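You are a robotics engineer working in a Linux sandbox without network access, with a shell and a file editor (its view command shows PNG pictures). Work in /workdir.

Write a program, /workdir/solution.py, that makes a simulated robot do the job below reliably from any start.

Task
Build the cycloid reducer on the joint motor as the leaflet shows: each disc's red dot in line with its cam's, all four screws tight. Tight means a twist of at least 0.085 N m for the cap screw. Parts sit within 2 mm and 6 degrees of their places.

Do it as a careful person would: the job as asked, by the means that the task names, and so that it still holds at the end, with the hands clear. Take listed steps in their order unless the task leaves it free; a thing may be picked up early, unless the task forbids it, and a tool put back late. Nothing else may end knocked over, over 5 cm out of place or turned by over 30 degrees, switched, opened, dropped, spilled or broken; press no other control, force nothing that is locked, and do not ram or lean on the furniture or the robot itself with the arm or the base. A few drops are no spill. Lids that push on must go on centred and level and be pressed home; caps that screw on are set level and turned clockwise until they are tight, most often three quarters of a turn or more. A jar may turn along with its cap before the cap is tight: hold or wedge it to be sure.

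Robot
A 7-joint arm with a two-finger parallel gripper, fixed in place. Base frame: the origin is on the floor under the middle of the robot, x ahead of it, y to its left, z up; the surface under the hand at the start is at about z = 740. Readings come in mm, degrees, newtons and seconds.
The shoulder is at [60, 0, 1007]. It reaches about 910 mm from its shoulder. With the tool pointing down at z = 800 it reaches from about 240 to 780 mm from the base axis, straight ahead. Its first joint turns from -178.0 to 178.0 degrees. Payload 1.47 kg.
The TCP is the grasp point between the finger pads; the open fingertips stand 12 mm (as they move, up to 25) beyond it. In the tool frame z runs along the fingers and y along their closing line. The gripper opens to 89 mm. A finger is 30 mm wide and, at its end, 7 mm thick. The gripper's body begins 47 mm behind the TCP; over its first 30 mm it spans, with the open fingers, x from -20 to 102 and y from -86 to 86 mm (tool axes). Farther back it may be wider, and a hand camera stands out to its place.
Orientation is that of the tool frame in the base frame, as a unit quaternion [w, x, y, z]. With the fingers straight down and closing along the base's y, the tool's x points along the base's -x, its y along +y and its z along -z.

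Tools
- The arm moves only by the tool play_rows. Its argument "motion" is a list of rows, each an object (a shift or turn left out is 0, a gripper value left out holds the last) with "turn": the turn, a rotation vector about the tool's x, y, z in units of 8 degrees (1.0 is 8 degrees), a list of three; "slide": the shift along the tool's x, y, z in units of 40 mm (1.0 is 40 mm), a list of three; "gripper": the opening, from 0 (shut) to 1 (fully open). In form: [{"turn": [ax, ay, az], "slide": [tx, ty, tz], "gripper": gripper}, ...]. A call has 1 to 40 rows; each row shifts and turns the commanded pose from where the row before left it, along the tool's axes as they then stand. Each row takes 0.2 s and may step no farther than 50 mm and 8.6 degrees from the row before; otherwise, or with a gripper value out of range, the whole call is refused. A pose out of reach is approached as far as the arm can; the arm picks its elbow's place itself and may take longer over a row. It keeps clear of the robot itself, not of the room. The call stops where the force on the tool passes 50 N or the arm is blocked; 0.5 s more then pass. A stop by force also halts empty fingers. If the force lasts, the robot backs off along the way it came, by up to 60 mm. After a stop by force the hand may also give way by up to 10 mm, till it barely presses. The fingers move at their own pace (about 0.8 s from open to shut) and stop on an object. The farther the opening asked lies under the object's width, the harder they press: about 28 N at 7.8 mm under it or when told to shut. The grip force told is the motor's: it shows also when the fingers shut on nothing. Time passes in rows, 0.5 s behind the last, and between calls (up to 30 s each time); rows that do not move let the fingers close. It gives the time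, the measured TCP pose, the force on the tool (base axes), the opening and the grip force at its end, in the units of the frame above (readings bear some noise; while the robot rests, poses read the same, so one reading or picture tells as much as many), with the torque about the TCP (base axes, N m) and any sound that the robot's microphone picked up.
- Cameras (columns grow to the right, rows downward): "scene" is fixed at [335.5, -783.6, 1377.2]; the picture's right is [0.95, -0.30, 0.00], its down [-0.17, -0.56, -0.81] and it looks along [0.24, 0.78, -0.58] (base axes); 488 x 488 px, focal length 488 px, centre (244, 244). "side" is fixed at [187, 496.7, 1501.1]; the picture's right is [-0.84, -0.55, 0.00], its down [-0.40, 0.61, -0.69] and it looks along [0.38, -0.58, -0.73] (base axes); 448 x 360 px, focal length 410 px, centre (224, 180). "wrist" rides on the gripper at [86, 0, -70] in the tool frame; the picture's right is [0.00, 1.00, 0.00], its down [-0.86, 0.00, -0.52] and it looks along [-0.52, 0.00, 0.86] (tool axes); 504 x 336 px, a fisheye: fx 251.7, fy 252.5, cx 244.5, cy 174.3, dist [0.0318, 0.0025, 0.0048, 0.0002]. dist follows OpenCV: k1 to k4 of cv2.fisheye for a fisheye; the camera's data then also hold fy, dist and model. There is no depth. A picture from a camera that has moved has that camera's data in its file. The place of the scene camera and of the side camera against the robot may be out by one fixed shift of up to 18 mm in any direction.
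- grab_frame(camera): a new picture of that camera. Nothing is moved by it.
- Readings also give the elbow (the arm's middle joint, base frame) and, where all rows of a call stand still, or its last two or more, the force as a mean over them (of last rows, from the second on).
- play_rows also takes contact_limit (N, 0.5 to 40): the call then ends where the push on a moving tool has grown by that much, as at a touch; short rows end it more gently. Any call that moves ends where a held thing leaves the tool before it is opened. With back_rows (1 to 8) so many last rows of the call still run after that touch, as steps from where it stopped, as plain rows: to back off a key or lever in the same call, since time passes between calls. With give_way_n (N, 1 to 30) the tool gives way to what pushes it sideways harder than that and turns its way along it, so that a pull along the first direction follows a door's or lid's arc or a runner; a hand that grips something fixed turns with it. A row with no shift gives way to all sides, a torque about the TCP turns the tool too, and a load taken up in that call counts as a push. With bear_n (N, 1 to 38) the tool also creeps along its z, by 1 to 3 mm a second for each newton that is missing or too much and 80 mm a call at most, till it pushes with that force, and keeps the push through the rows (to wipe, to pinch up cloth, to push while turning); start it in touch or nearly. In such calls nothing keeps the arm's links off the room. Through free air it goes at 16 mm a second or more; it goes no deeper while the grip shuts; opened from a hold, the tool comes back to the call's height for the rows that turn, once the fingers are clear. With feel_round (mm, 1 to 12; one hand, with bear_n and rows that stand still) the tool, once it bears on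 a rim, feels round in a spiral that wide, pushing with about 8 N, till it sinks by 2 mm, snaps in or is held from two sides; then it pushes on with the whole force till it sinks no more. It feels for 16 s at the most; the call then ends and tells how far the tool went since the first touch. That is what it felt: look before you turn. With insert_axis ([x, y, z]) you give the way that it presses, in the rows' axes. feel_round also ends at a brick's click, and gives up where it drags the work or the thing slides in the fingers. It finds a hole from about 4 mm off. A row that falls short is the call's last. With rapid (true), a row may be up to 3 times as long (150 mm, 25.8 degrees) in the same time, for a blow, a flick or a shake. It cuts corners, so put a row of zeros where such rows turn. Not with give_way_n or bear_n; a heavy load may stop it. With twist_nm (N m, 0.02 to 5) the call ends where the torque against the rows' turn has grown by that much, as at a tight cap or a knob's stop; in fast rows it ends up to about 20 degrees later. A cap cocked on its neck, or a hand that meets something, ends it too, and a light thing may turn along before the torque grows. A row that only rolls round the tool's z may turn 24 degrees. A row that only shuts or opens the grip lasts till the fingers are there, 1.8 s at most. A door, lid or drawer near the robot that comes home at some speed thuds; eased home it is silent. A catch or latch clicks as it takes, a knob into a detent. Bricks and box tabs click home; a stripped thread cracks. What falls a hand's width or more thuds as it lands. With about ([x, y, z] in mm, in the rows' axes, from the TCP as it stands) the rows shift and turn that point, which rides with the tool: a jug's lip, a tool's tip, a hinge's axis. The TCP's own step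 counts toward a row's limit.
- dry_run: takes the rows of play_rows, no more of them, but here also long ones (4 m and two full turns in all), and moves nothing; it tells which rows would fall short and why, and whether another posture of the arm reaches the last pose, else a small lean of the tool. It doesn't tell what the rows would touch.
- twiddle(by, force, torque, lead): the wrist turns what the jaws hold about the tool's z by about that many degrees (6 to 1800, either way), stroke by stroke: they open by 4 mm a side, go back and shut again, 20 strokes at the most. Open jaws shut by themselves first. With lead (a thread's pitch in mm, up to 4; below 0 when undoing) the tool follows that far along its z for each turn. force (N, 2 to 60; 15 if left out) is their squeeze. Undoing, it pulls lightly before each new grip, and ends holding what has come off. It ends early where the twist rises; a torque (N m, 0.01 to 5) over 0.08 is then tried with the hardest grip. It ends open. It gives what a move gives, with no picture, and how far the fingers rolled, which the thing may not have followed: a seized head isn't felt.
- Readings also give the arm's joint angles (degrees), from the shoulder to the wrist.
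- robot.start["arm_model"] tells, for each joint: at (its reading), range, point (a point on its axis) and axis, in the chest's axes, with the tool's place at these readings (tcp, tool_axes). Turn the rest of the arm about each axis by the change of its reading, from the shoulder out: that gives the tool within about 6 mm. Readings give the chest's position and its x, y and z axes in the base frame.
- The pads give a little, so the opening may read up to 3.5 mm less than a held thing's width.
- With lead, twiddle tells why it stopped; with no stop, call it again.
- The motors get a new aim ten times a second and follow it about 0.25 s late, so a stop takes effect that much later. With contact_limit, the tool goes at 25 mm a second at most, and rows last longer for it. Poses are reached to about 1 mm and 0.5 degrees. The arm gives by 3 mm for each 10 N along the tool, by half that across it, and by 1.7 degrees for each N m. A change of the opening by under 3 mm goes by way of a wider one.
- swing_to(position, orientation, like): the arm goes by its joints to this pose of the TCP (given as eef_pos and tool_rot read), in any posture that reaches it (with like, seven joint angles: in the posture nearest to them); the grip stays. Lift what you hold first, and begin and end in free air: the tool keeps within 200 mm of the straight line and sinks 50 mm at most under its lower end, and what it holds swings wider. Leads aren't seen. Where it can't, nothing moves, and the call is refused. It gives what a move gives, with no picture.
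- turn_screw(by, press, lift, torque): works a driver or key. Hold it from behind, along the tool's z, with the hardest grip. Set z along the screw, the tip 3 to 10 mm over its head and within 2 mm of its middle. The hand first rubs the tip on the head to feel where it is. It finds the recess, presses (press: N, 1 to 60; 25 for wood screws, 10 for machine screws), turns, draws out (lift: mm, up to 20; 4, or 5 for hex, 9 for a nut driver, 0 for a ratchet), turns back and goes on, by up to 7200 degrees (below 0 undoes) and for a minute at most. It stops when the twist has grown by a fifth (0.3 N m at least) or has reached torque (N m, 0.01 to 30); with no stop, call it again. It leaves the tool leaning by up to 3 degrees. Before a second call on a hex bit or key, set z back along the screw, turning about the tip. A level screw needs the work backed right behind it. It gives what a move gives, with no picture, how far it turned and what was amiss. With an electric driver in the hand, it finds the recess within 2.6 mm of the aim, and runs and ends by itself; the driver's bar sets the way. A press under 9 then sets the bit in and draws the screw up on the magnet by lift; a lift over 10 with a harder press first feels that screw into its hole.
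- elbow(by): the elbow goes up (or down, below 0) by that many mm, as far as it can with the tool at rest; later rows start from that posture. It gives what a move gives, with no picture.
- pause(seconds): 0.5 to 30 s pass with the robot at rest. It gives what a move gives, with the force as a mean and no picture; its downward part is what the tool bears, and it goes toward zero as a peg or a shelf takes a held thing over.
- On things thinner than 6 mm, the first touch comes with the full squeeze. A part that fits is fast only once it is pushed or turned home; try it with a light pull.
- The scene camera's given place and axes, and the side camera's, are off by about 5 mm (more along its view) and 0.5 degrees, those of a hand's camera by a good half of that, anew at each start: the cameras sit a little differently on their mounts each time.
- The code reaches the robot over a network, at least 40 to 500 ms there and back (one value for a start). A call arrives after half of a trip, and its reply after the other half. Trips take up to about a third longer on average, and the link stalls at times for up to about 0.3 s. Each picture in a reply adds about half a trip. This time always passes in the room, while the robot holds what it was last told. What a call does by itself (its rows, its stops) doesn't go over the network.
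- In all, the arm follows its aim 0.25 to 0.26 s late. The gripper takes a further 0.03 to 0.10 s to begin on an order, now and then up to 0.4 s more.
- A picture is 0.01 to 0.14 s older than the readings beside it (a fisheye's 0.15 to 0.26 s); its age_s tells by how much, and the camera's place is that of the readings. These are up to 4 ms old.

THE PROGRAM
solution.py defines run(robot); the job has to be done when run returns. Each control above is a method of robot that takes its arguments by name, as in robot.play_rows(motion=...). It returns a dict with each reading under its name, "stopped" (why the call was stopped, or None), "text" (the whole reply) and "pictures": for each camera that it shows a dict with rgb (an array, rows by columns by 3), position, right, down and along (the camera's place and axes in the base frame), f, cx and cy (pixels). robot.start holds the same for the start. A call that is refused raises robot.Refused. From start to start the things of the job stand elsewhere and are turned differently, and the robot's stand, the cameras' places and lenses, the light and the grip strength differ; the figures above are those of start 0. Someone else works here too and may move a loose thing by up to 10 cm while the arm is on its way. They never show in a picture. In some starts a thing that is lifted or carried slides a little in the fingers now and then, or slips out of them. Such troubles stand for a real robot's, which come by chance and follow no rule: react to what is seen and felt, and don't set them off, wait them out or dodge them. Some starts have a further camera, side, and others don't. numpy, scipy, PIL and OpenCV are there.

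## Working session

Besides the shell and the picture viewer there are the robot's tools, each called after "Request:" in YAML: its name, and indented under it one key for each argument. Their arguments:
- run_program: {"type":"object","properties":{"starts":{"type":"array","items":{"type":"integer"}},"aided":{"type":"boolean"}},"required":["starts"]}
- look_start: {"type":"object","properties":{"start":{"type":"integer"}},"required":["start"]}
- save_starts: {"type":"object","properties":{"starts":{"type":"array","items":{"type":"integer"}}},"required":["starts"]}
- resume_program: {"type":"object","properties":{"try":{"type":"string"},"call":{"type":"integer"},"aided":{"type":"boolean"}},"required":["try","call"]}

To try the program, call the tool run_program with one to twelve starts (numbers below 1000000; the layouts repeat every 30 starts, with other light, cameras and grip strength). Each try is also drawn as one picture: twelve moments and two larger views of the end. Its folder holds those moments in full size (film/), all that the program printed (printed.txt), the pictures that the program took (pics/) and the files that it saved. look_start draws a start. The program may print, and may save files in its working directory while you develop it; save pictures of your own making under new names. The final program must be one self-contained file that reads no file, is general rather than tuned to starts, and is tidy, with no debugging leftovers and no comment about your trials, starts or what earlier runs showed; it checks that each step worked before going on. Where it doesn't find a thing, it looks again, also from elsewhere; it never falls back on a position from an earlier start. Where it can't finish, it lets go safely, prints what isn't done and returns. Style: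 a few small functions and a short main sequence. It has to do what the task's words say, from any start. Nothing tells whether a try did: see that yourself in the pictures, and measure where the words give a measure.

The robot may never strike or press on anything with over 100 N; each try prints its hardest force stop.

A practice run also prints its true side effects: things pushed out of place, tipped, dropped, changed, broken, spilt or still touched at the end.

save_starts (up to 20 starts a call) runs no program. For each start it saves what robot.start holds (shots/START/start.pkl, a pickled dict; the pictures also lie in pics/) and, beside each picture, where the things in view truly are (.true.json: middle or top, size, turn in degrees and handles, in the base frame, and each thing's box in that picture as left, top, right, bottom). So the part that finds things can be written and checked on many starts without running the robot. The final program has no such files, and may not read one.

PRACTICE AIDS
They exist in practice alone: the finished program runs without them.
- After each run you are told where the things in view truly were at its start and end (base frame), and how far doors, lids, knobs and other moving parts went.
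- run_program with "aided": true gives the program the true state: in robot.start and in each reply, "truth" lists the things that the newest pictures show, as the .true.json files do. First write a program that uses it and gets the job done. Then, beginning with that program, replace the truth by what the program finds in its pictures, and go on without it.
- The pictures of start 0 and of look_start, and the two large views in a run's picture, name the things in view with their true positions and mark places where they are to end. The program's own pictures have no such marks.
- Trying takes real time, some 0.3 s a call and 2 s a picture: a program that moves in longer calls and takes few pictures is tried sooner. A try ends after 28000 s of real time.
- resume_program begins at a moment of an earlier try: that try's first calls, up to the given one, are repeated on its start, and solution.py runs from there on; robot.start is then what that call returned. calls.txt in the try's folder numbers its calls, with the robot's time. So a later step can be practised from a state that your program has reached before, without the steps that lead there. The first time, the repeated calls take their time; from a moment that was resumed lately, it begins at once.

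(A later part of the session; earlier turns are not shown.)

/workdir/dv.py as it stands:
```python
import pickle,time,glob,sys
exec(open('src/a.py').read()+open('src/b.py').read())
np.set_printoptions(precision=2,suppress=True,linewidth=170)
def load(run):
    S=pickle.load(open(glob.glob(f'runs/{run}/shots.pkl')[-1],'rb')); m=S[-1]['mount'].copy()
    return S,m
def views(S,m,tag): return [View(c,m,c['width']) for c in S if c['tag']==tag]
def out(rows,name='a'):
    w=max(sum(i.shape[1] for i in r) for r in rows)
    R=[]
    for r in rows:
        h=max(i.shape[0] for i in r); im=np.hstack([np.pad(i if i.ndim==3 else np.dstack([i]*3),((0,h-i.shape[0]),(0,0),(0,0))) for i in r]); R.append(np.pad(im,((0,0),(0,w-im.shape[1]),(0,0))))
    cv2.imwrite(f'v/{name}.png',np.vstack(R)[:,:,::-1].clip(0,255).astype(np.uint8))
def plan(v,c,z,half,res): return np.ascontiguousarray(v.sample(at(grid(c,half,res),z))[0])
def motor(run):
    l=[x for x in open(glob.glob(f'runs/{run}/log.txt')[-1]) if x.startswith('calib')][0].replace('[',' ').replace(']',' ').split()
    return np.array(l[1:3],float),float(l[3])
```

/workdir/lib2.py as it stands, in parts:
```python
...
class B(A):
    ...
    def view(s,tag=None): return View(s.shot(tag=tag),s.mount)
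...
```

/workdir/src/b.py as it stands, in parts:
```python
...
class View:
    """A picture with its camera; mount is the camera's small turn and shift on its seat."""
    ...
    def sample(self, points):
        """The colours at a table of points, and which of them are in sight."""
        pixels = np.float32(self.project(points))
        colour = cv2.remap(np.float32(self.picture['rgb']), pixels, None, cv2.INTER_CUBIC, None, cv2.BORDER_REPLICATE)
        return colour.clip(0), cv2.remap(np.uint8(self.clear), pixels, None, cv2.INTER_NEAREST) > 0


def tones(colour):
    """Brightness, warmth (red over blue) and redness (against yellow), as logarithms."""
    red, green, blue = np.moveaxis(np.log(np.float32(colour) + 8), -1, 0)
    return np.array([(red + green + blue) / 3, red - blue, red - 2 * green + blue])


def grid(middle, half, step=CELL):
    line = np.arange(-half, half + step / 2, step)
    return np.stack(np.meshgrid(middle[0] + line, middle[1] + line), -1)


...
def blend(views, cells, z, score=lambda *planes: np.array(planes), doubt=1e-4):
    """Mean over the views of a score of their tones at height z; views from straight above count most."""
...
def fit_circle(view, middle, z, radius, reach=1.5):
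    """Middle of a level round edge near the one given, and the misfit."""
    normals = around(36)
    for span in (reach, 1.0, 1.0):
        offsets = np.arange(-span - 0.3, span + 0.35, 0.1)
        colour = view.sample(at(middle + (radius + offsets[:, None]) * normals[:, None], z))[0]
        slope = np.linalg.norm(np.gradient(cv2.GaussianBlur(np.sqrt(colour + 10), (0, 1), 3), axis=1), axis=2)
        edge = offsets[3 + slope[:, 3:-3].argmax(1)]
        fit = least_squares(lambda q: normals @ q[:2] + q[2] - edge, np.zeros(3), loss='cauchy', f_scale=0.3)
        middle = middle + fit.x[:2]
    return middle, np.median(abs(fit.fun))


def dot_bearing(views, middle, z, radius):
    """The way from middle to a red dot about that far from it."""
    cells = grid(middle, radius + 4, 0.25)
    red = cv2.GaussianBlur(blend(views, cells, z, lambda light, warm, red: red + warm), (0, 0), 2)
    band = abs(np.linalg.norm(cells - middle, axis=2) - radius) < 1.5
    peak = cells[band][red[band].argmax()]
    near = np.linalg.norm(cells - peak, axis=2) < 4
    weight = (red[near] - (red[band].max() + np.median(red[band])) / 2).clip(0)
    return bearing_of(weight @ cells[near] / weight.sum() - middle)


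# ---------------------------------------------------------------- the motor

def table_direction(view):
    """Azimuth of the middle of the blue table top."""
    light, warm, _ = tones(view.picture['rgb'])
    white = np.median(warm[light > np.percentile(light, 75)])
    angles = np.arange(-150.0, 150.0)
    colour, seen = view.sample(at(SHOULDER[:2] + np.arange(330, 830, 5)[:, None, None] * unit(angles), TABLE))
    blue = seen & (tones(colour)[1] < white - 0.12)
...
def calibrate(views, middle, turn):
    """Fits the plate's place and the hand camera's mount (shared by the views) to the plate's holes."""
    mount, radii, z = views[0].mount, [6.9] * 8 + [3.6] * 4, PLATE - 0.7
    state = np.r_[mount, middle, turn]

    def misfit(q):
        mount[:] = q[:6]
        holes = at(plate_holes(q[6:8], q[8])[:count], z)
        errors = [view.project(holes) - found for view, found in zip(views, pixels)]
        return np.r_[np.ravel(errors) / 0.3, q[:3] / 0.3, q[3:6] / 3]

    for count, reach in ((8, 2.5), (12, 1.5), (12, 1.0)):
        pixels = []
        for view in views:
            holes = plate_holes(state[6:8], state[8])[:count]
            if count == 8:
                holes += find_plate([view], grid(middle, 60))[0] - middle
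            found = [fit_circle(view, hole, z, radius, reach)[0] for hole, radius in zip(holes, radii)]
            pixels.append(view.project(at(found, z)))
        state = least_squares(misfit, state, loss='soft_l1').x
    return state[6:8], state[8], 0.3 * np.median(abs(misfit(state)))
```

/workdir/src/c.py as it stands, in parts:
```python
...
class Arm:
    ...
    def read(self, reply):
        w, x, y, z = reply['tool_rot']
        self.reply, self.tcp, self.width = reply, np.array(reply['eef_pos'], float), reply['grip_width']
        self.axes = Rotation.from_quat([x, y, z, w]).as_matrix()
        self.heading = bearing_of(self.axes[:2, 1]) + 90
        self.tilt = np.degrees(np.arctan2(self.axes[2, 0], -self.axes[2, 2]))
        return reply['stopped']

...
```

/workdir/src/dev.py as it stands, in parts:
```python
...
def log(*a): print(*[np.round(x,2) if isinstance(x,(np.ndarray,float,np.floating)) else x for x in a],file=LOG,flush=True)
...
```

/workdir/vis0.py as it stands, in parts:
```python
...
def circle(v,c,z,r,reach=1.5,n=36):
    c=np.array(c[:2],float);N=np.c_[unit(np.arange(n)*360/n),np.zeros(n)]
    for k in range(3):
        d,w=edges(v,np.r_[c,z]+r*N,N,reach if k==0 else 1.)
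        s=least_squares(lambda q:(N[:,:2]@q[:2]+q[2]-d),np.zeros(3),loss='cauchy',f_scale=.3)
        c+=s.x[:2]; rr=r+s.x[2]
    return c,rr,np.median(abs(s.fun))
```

View /workdir/v/a.png

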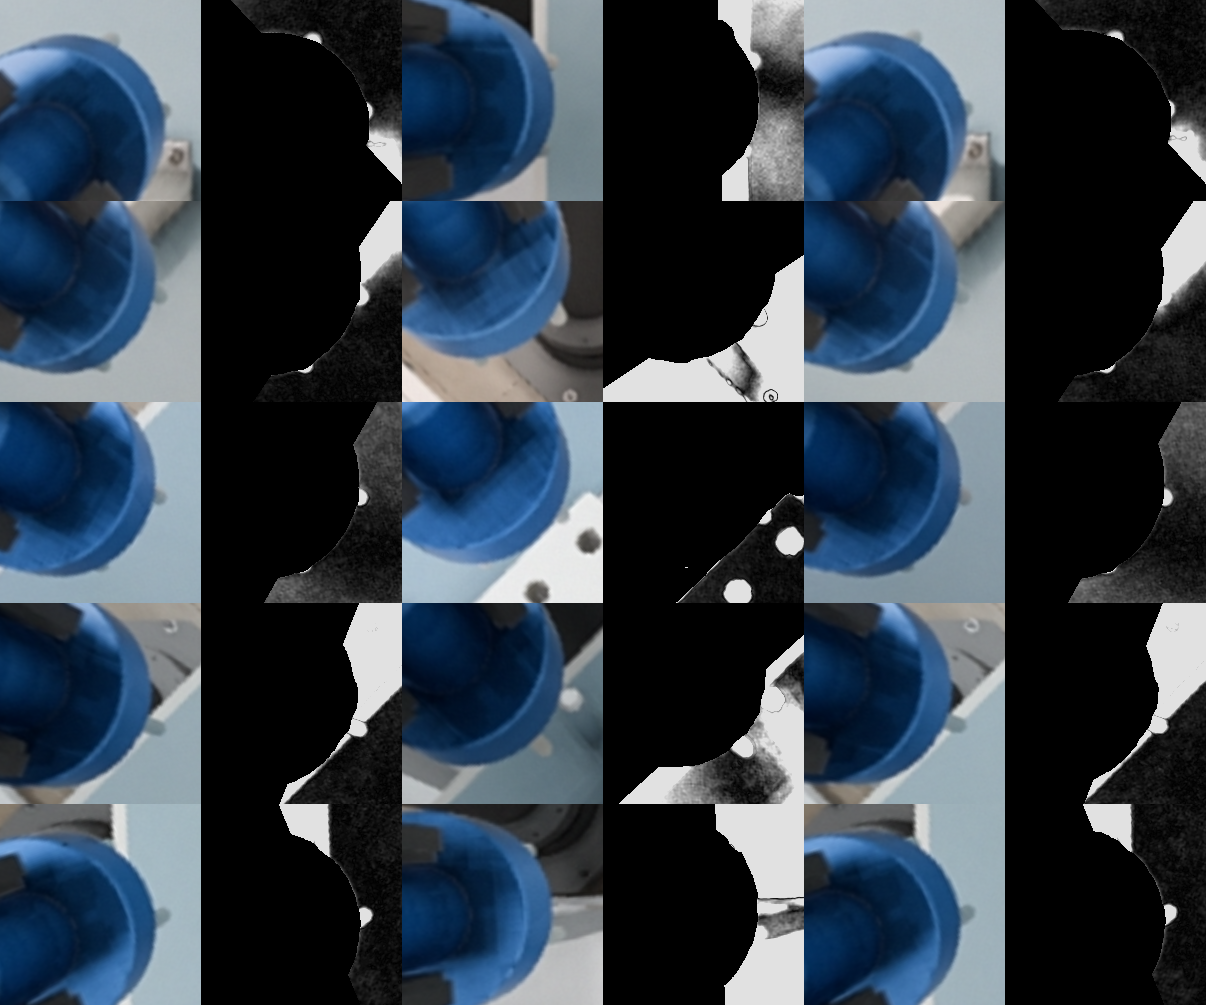

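```bash
cd /workdir && python3 - <<'EOF'
import pickle
s=pickle.load(open('shots/0/start.pkl','rb'))
print([ (j['range']) for j in s['arm_model']['joints']] if 'joints' in s['arm_model'] else s['arm_model'])
EOF
cat > src/a.py <<'EOF'
"""Builds the cycloid reducer on the joint motor. Lengths are in mm, angles in degrees."""
from collections import namedtuple

import cv2
import numpy as np
from scipy.optimize import least_squares
from scipy.spatial.transform import Rotation

TABLE, PLATE, CLEAR = 740.0, 802.0, 868.0       # heights: table top, motor plate, above everything
SHOULDER = np.array([60.0, 0.0, 1007.0])
CAMERA = np.array([86.0, 0.0, -70.0])           # in the tool frame
UP = np.array([0.0, 0.0, 1.0])
CELL = 1.5

# edge: radius of a round edge on top; width, tips: the grip and its height over the foot; period: symmetry
Kind = namedtuple('Kind', 'name count radius height edge width tips period')
COVER = Kind('cover', 1, 58, 54, 20.5, 52, 45.5, 90)
FLANGE = Kind('flange', 1, 25, 55, 11.3, 24, 38, 90)
BEARING = Kind('bearing', 1, 20, 10, 19.5, 40, 3.5, 1)
BRASS = Kind('brass cam', 1, 10, 10, 9.7, 20, 2, 360)
BLACK = Kind('black cam', 1, 10, 10, 9.7, 20, 2, 360)
DISC = Kind('disc', 2, 31, 10, 10, 59.3, 2, 360)
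ROLLER = Kind('roller', 8, 6, 44, 5.8, 12, 33, 180)
LYING = Kind('lying roller', 8, 22, 12, None, 12, 1.5, 180)
SCREW = Kind('screw', 4, 5, 60, 4.8, 10, 52, 1)

Part = namedtuple('Part', 'kind xy turn score')
Pose = namedtuple('Pose', 'tcp heading tilt')
Hold = namedtuple('Hold', 'kind foot turn tilt')    # foot: in the tool frame; turn: from the hand's heading
Seat = namedtuple('Seat', 'kind xy turn entry foot')


class Mishap(Exception):
    """A step went wrong in a way that another attempt may mend."""


class Stuck(Exception):
    """The job can't go on."""


# ---------------------------------------------------------------- geometry

def unit(angle):
    return np.stack([np.cos(np.radians(angle)), np.sin(np.radians(angle))], -1)


def bearing_of(vector):
    return np.degrees(np.arctan2(vector[1], vector[0]))


def wrap(angle, period=360):
    return (angle + period / 2) % period - period / 2


def azimuth(point):
    return bearing_of(point[:2] - SHOULDER[:2])


def apart(points, point):
    return np.linalg.norm(points[..., :2] - point[:2], axis=-1)


def at(xy, z):
    xy = np.asarray(xy, float)
    return np.concatenate([xy[..., :2], np.broadcast_to(z, xy.shape[:-1])[..., None]], -1)


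def around(count, start=0.0):
    return unit(start + np.arange(count) * 360 / count)


def hand_axes(heading, tilt=0.0):
    """Fingers down, the camera's side towards heading, the fingers tilted to that side."""
    return Rotation.from_euler('ZYX', [heading, -tilt, 180], degrees=True).as_matrix()


def finger_reach(opening):
    """How far the fingertips stand beyond the TCP."""
    return np.sqrt(56.7 ** 2 - ((opening - 17) / 2) ** 2) - 31.7


def hand_points(opening):
    """Points on the undersides of the fingers, the gripper, its camera and the wrist."""
    side, tip = opening / 2, finger_reach(opening)
    faces = [(-15, 15, side, side + 7, tip), (-15, 15, side, side + 13, tip - 15), (-15, 15, side, side + 18, tip - 35),
             (-8, 8, side, side + 32, tip - 52), (-8, 8, side, side + 45, tip - 68), (-22, 22, 0, 50, -47),
             (-37, 37, 0, 50, -62), (76, 112, 0, 15, -58), (-57, 0, 0, 18, -77), (-55, 55, 0, 55, -125)]
    return np.array([(x, sign * y, z) for x0, x1, y0, y1, z in faces for sign in (-1, 1)
                     for x in np.linspace(x0, x1, 5) for y in np.linspace(y0, y1, 3)])


def overreach(pose):
    """1 where the pose is too far for the arm, -1 where it is too near, else 0."""
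    down = hand_axes(pose.heading, pose.tilt)[:, 2]
    wrist = pose.tcp - 246.8 * down - SHOULDER
    span = np.hypot(wrist @ down, np.linalg.norm(np.cross(wrist, down)) - 76)
    return int(span > 628) - int(span < 170)


def within_reach(pose):
    while overreach(pose):
        pose = pose._replace(tcp=pose.tcp - 2 * overreach(pose) * at(unit(azimuth(pose.tcp)), 0))
    return pose


EOF
python3 - <<'EOF'
s=open('/workdir/src/b.py').read()
s=s.replace("""    return middle, np.median(abs(fit.fun))


def dot_bearing(views, middle, z, radius):
    \"\"\"The way from middle to a red dot about that far from it.\"\"\"
    cells = grid(middle, radius + 4, 0.25)
    red = cv2.GaussianBlur(blend(views, cells, z, lambda light, warm, red: red + warm), (0, 0), 2)
    band = abs(np.linalg.norm(cells - middle, axis=2) - radius) < 1.5
    peak = cells[band][red[band].argmax()]
    near = np.linalg.norm(cells - peak, axis=2) < 4
    weight = (red[near] - (red[band].max() + np.median(red[band])) / 2).clip(0)
    return bearing_of(weight @ cells[near] / weight.sum() - middle)
""","""    return middle


def fit_holes(view, middle, turn, z, circle, radius):
    \"\"\"Middle and turn of four holes on a circle.\"\"\"
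    for reach in (2.0, 1.0):
        holes = np.array([fit_circle(view, hole, z, radius, reach) for hole in middle + circle * around(4, turn)])
        middle = holes.mean(0)
        turn += np.mean(wrap(bearing_of((holes - middle).T) - turn, 90))
    return middle, turn


def dot_bearing(view, middle, z, radius):
    \"\"\"The way from middle to a red dot about that far from it.\"\"\"
    cells = grid(middle, radius + 4, 0.25)
    red, green, _ = np.moveaxis(cv2.GaussianBlur(view.sample(at(cells, z))[0], (0, 0), 2), 2, 0)
    redness = red - green
    band = abs(apart(cells, middle) - radius) < 1.5
    near = apart(cells, cells[band][redness[band].argmax()]) < 4
    weight = (redness[near] - (redness[band].max() + np.median(redness[band])) / 2).clip(0)
    return bearing_of(weight @ cells[near] / weight.sum() - middle)
""").replace('"""Middle of a level round edge near the one given, and the misfit."""','"""Middle of a level round edge near the one given."""').replace("radius, reach)[0] for hole, radius","radius, reach) for hole, radius")
open('/workdir/src/b.py','w').write(s)
EOF
cat > t7.py <<'EOF'
from dv import *
def dot2(view, middle, z, radius, f):
    cells = grid(middle, radius + 4, 0.25)
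    redness = f(*np.moveaxis(cv2.GaussianBlur(view.sample(at(cells, z))[0], (0, 0), 2), 2, 0))
    band = abs(apart(cells, middle) - radius) < 1.5
    near = apart(cells, cells[band][redness[band].argmax()]) < 4
    weight = (redness[near] - (redness[band].max() + np.median(redness[band])) / 2).clip(0)
    return bearing_of(weight @ cells[near] / weight.sum() - middle)
F=[lambda r,g,b:r-g, lambda r,g,b:r-2*g+b, lambda r,g,b:r-1.5*g+.5*b, lambda r,g,b:np.log((r+8)/(g+8))]
row={}
for s in range(42,54):
    S,m=load(f'011_start{s}'); M,turn=motor(f'011_start{s}'); ref=None
    for c in S:
        t=c.get('thing')
        if not t or t['tilt']: continue
        K={'brass cam':BRASS,'black cam':BLACK,'cycloid disc':DISC,'reducer cover':COVER,'ball bearing':BEARING,'output flange':FLANGE,'cap screw':SCREW}.get(t['name'])
        if not K: continue
        v=View(c,m,c['width']); p=np.array(t['centre'][:2],float); top=TABLE+K.height-.5
        xy=fit_circle(v,p,top,K.edge,2.5); o=[xy-p]
        if K in (BRASS,BLACK): o.append(np.array([wrap(dot2(v,xy,top,6.4,f)-t['yaw']-180*(K is BLACK)) for f in F]))
        if K is DISC:
            a=dot_bearing(v,xy,top,22); q,b=fit_holes(v,xy,a+45,top,18.4,4.8); o+=[q-p,np.array([wrap(a-t['yaw']),wrap(b-45-t['yaw'])])]
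        if K is COVER:
            l=tones(v.sample(at(xy+53*around(360).reshape(4,90,2),784))[0])[0].sum(0); a=float(np.argmin(l+np.roll(l,2)+np.roll(l,-2))); q,b=fit_holes(v,xy,a,783.5,53,3.6); o+=[q-p,np.array([wrap(a-45-t['yaw'],90),wrap(b-45-t['yaw'],90)])]
        row.setdefault(K.name,[]).append((np.concatenate(o),plan(v,xy,top,K.radius*1.2+3,(K.radius*1.2+3)/70)))
for k,r in row.items():
    A=np.array([x[0] for x in r]); print(k,'mean',A.mean(0),'sd',A.std(0),'max',abs(A).max(0))
out([[x[1] for x in r[:12]] for r in row.values()])
EOF
python3 t7.py
```

```text
{'at': [-38.95, -12.72, 1.2, 116.33, 0.27, 76.4, 142.17], 'range': [[-175.0, 175.0], [-116.0, 118.0], [-175.0, 175.0], [-3.0, 181.0], [-175.0, 175.0], [-95.0, 178.0], [-175.0, 175.0]], 'point': [[60.0, 0.0, 0.0], [60.0, 0.0, 0.0], [9.8, 40.6, 285.8], [50.3, 9.2, 297.4], [327.8, -205.9, 292.1], [327.8, -205.9, 292.1], [387.8, -252.5, 195.1]], 'axis': [[0.0, 0.0, 1.0], [0.6286, 0.7777, 0.0], [-0.1713, 0.1384, 0.9755], [0.6127, 0.7903, -0.0046], [0.7675, -0.5963, -0.2353], [0.6135, 0.7897, 0.0], [-0.0001, 0.0001, -1.0]], 'slides': [False, False, False, False, False, False, False], 'tcp': [387.8, -252.5, 45.3], 'tool_axes': [[-1.0, 0.0002, 0.0001], [0.0002, 1.0, 0.0001], [-0.0001, 0.0001, -1.0]]}
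flange mean [-0.36 -0.21] sd [0.67 0.66] max [1.55 1.18]
screw mean [-0.08  0.2 ] sd [0.41 0.46] max [0.82 0.83]
cover mean [-0.09 -0.15 -0.15 -0.29 -0.08 -0.01] sd [0.65 0.91 0.64 0.53 0.64 0.52] max [1.41 1.57 1.43 1.01 1.   1.07]
brass cam mean [ 0.17 -0.08 -1.87 -1.83 -1.84 -1.88] sd [0.63 0.68 4.03 3.94 3.97 4.26] max [ 1.24  1.5  11.26 11.31 11.3  11.75]
bearing mean [ 0.98 -0.06] sd [0.43 0.89] max [1.55 1.7 ]
disc mean [ 0.51 -0.24  0.35 -0.19 -0.05 -0.14] sd [0.89 0.95 0.96 1.   1.01 0.47] max [1.94 1.88 1.89 1.72 2.   1.23]
black cam mean [ 0.17 -0.02 -0.02 -0.03 -0.02 -0.15] sd [0.45 0.58 1.85 1.84 1.85 1.83] max [1.38 0.95 5.22 5.22 5.21 4.84]
```

View /workdir/v/a.png

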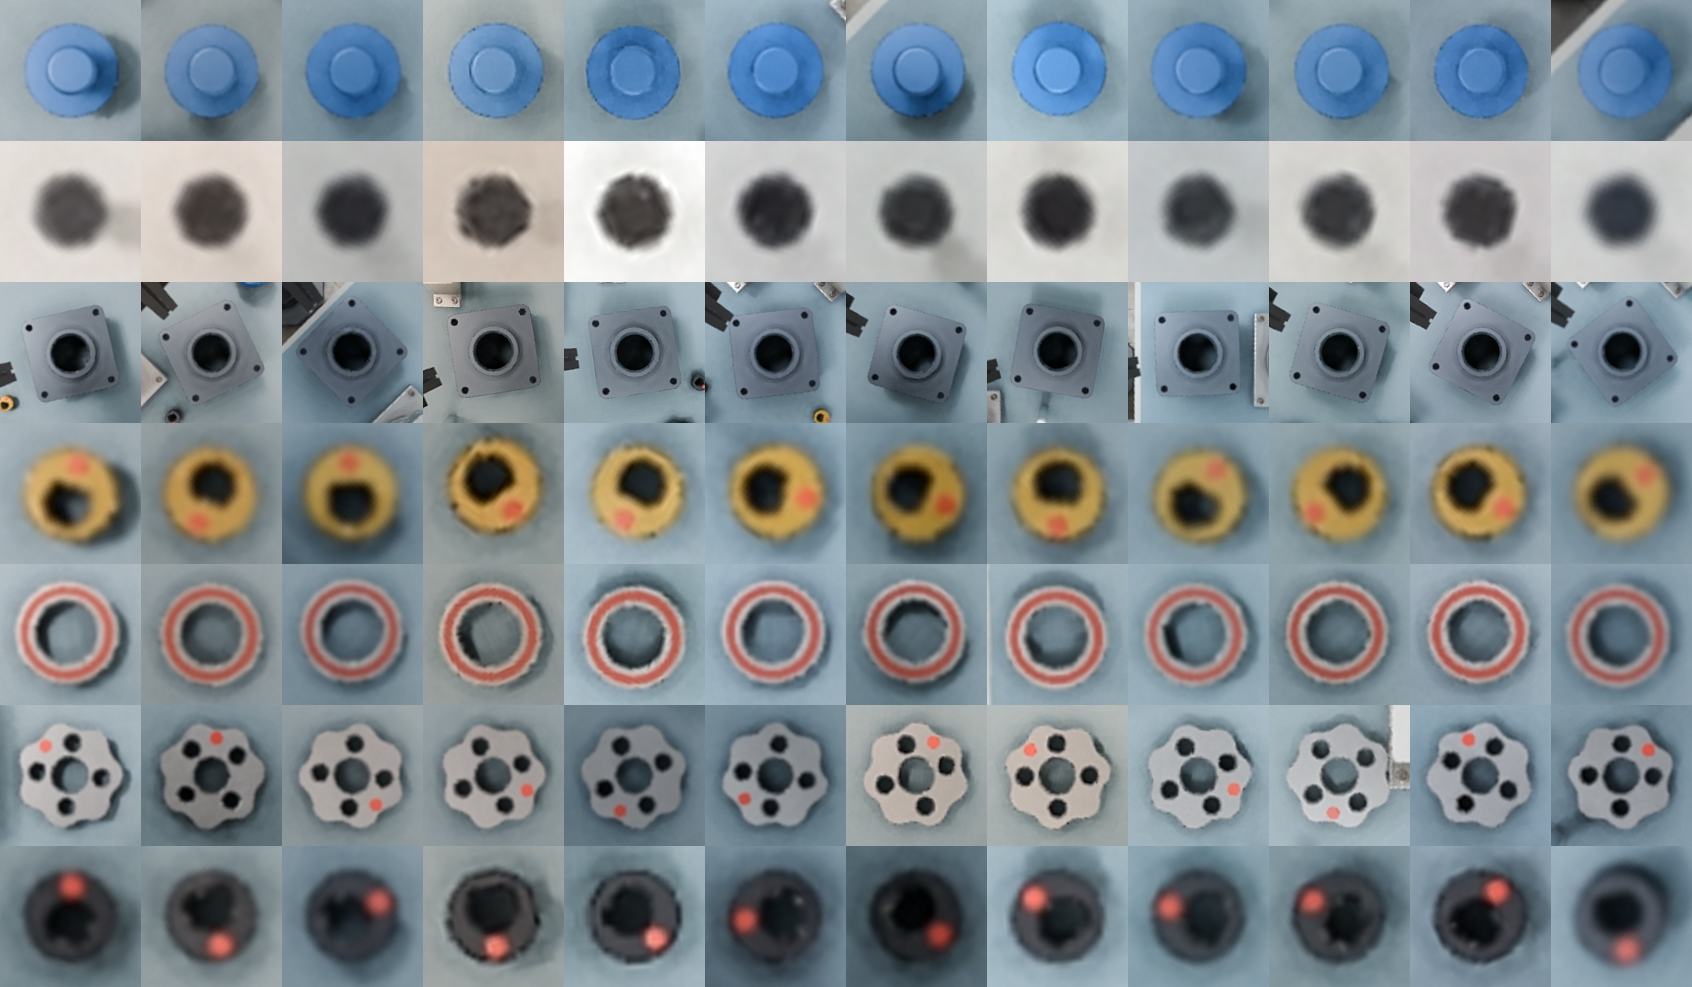

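```bash
cd /workdir && cat > t8.py <<'EOF'
from dv import *
def fc(view, middle, z, radius, reach, f, fs=.3):
    normals = around(36)
    for span in (reach, 1.0, 1.0):
        offsets = np.arange(-span - 0.3, span + 0.35, 0.1)
        colour = view.sample(at(middle + (radius + offsets[:, None]) * normals[:, None], z))[0]
        slope = np.linalg.norm(np.gradient(cv2.GaussianBlur(f(colour), (0, 1), 3), axis=1), axis=2)
        edge = offsets[3 + slope[:, 3:-3].argmax(1)]
        fit = least_squares(lambda q: normals @ q[:2] + q[2] - edge, np.zeros(3), loss='cauchy', f_scale=fs)
        middle = middle + fit.x[:2]
    return middle,fit.x[2],np.median(abs(fit.fun))
def chroma(k):
    def f(c):
        r=np.sqrt(c+10); g=r.mean(2,keepdims=True); return g+k*(r-g)
    return f
def lin(k):
    def f(c):
        g=c.mean(2,keepdims=True); return g+k*(c-g)
    return f
F=[chroma(1),chroma(2),chroma(4),lin(2),lin(4),lambda c:np.log(c+8)]
row={}
for s in range(42,54):
    S,m=load(f'011_start{s}')
    for c in S:
        t=c.get('thing')
        if not t or t['tilt']: continue
        K={'brass cam':BRASS,'black cam':BLACK,'cycloid disc':DISC,'reducer cover':COVER,'ball bearing':BEARING,'output flange':FLANGE,'cap screw':SCREW,'steel roller':ROLLER}.get(t['name'])
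        v=View(c,m,c['width']); p=np.array(t['centre'][:2],float); top=TABLE+K.height-.5; o=[]
        for f in F:
            if K is FLANGE: xy,r,e=fc(v,p,770.5,25,2.5,f)
            elif K is BEARING: xy,r,e=fc(v,p,top,17.6,1.2,f)
            else: xy,r,e=fc(v,p,top,K.edge,2.5,f)
            o.append([r,e,np.linalg.norm(xy-p),wrap(dot_bearing(v,xy,top,6.4)-t['yaw']-180*(K is BLACK)) if K in (BRASS,BLACK) else 0])
        row.setdefault(K.name,[]).append(o)
for k,r in row.items():
    A=np.array(r); print(k,'r',A[...,0].mean(0),'e',A[...,1].mean(0),'d',A[...,2].mean(0), A[...,2].max(0))
    if 'cam' in k: print('   dot',A[...,3].std(0),abs(A[...,3]).max(0))
EOF
python3 t8.py
```

```text
flange r [ 0.14  0.09  0.03  0.04 -0.04  0.15] e [0.15 0.13 0.13 0.16 0.13 0.13] d [0.79 0.77 0.78 0.82 0.79 0.77] [1.21 1.24 1.39 1.27 1.3  1.21]
screw r [-0.35 -0.35 -0.35 -0.23 -0.23 -0.48] e [0.09 0.09 0.1  0.09 0.09 0.1 ] d [0.59 0.59 0.59 0.59 0.59 0.59] [0.98 0.98 0.98 0.98 0.99 1.02]
cover r [-0.31 -0.32 -0.27  0.26  0.23 -0.31] e [0.19 0.2  0.19 0.2  0.2  0.18] d [0.99 1.01 0.91 0.96 0.98 0.86] [1.64 1.65 1.63 2.06 2.17 1.81]
brass cam r [-0.04  0.22  0.28 -0.01  0.1   0.03] e [0.19 0.16 0.13 0.19 0.17 0.21] d [0.86 0.75 0.69 0.78 0.73 0.83] [1.57 1.31 1.25 1.59 1.37 1.51]
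   dot [4.03 1.06 0.98 2.12 1.31 4.82] [11.26  2.4   2.14  3.55  2.47 12.71]
bearing r [ 0.03  0.07  0.13  0.19  0.32 -0.06] e [0.09 0.11 0.12 0.12 0.13 0.1 ] d [0.49 0.49 0.47 0.49 0.48 0.5 ] [1.1  1.07 1.03 1.06 1.   1.1 ]
roller r [-0.1  -0.09 -0.05 -0.15 -0.14 -0.04] e [0.14 0.14 0.14 0.13 0.13 0.14] d [0.8  0.8  0.79 0.8  0.79 0.8 ] [2.13 2.13 2.12 2.14 2.15 2.17]
disc r [0.33 0.32 0.3  0.49 0.48 0.15] e [0.15 0.14 0.15 0.11 0.12 0.15] d [1.35 1.35 1.35 1.33 1.33 1.39] [2.14 2.15 2.15 2.07 2.06 2.33]
black cam r [0.34 0.32 0.27 0.4  0.37 0.24] e [0.12 0.14 0.14 0.11 0.12 0.12] d [0.68 0.69 0.7  0.69 0.72 0.65] [1.45 1.44 1.52 1.46 1.66 1.48]
   dot [1.85 1.97 2.33 1.86 2.53 1.35] [5.22 5.76 7.32 5.43 8.14 2.7 ]
```

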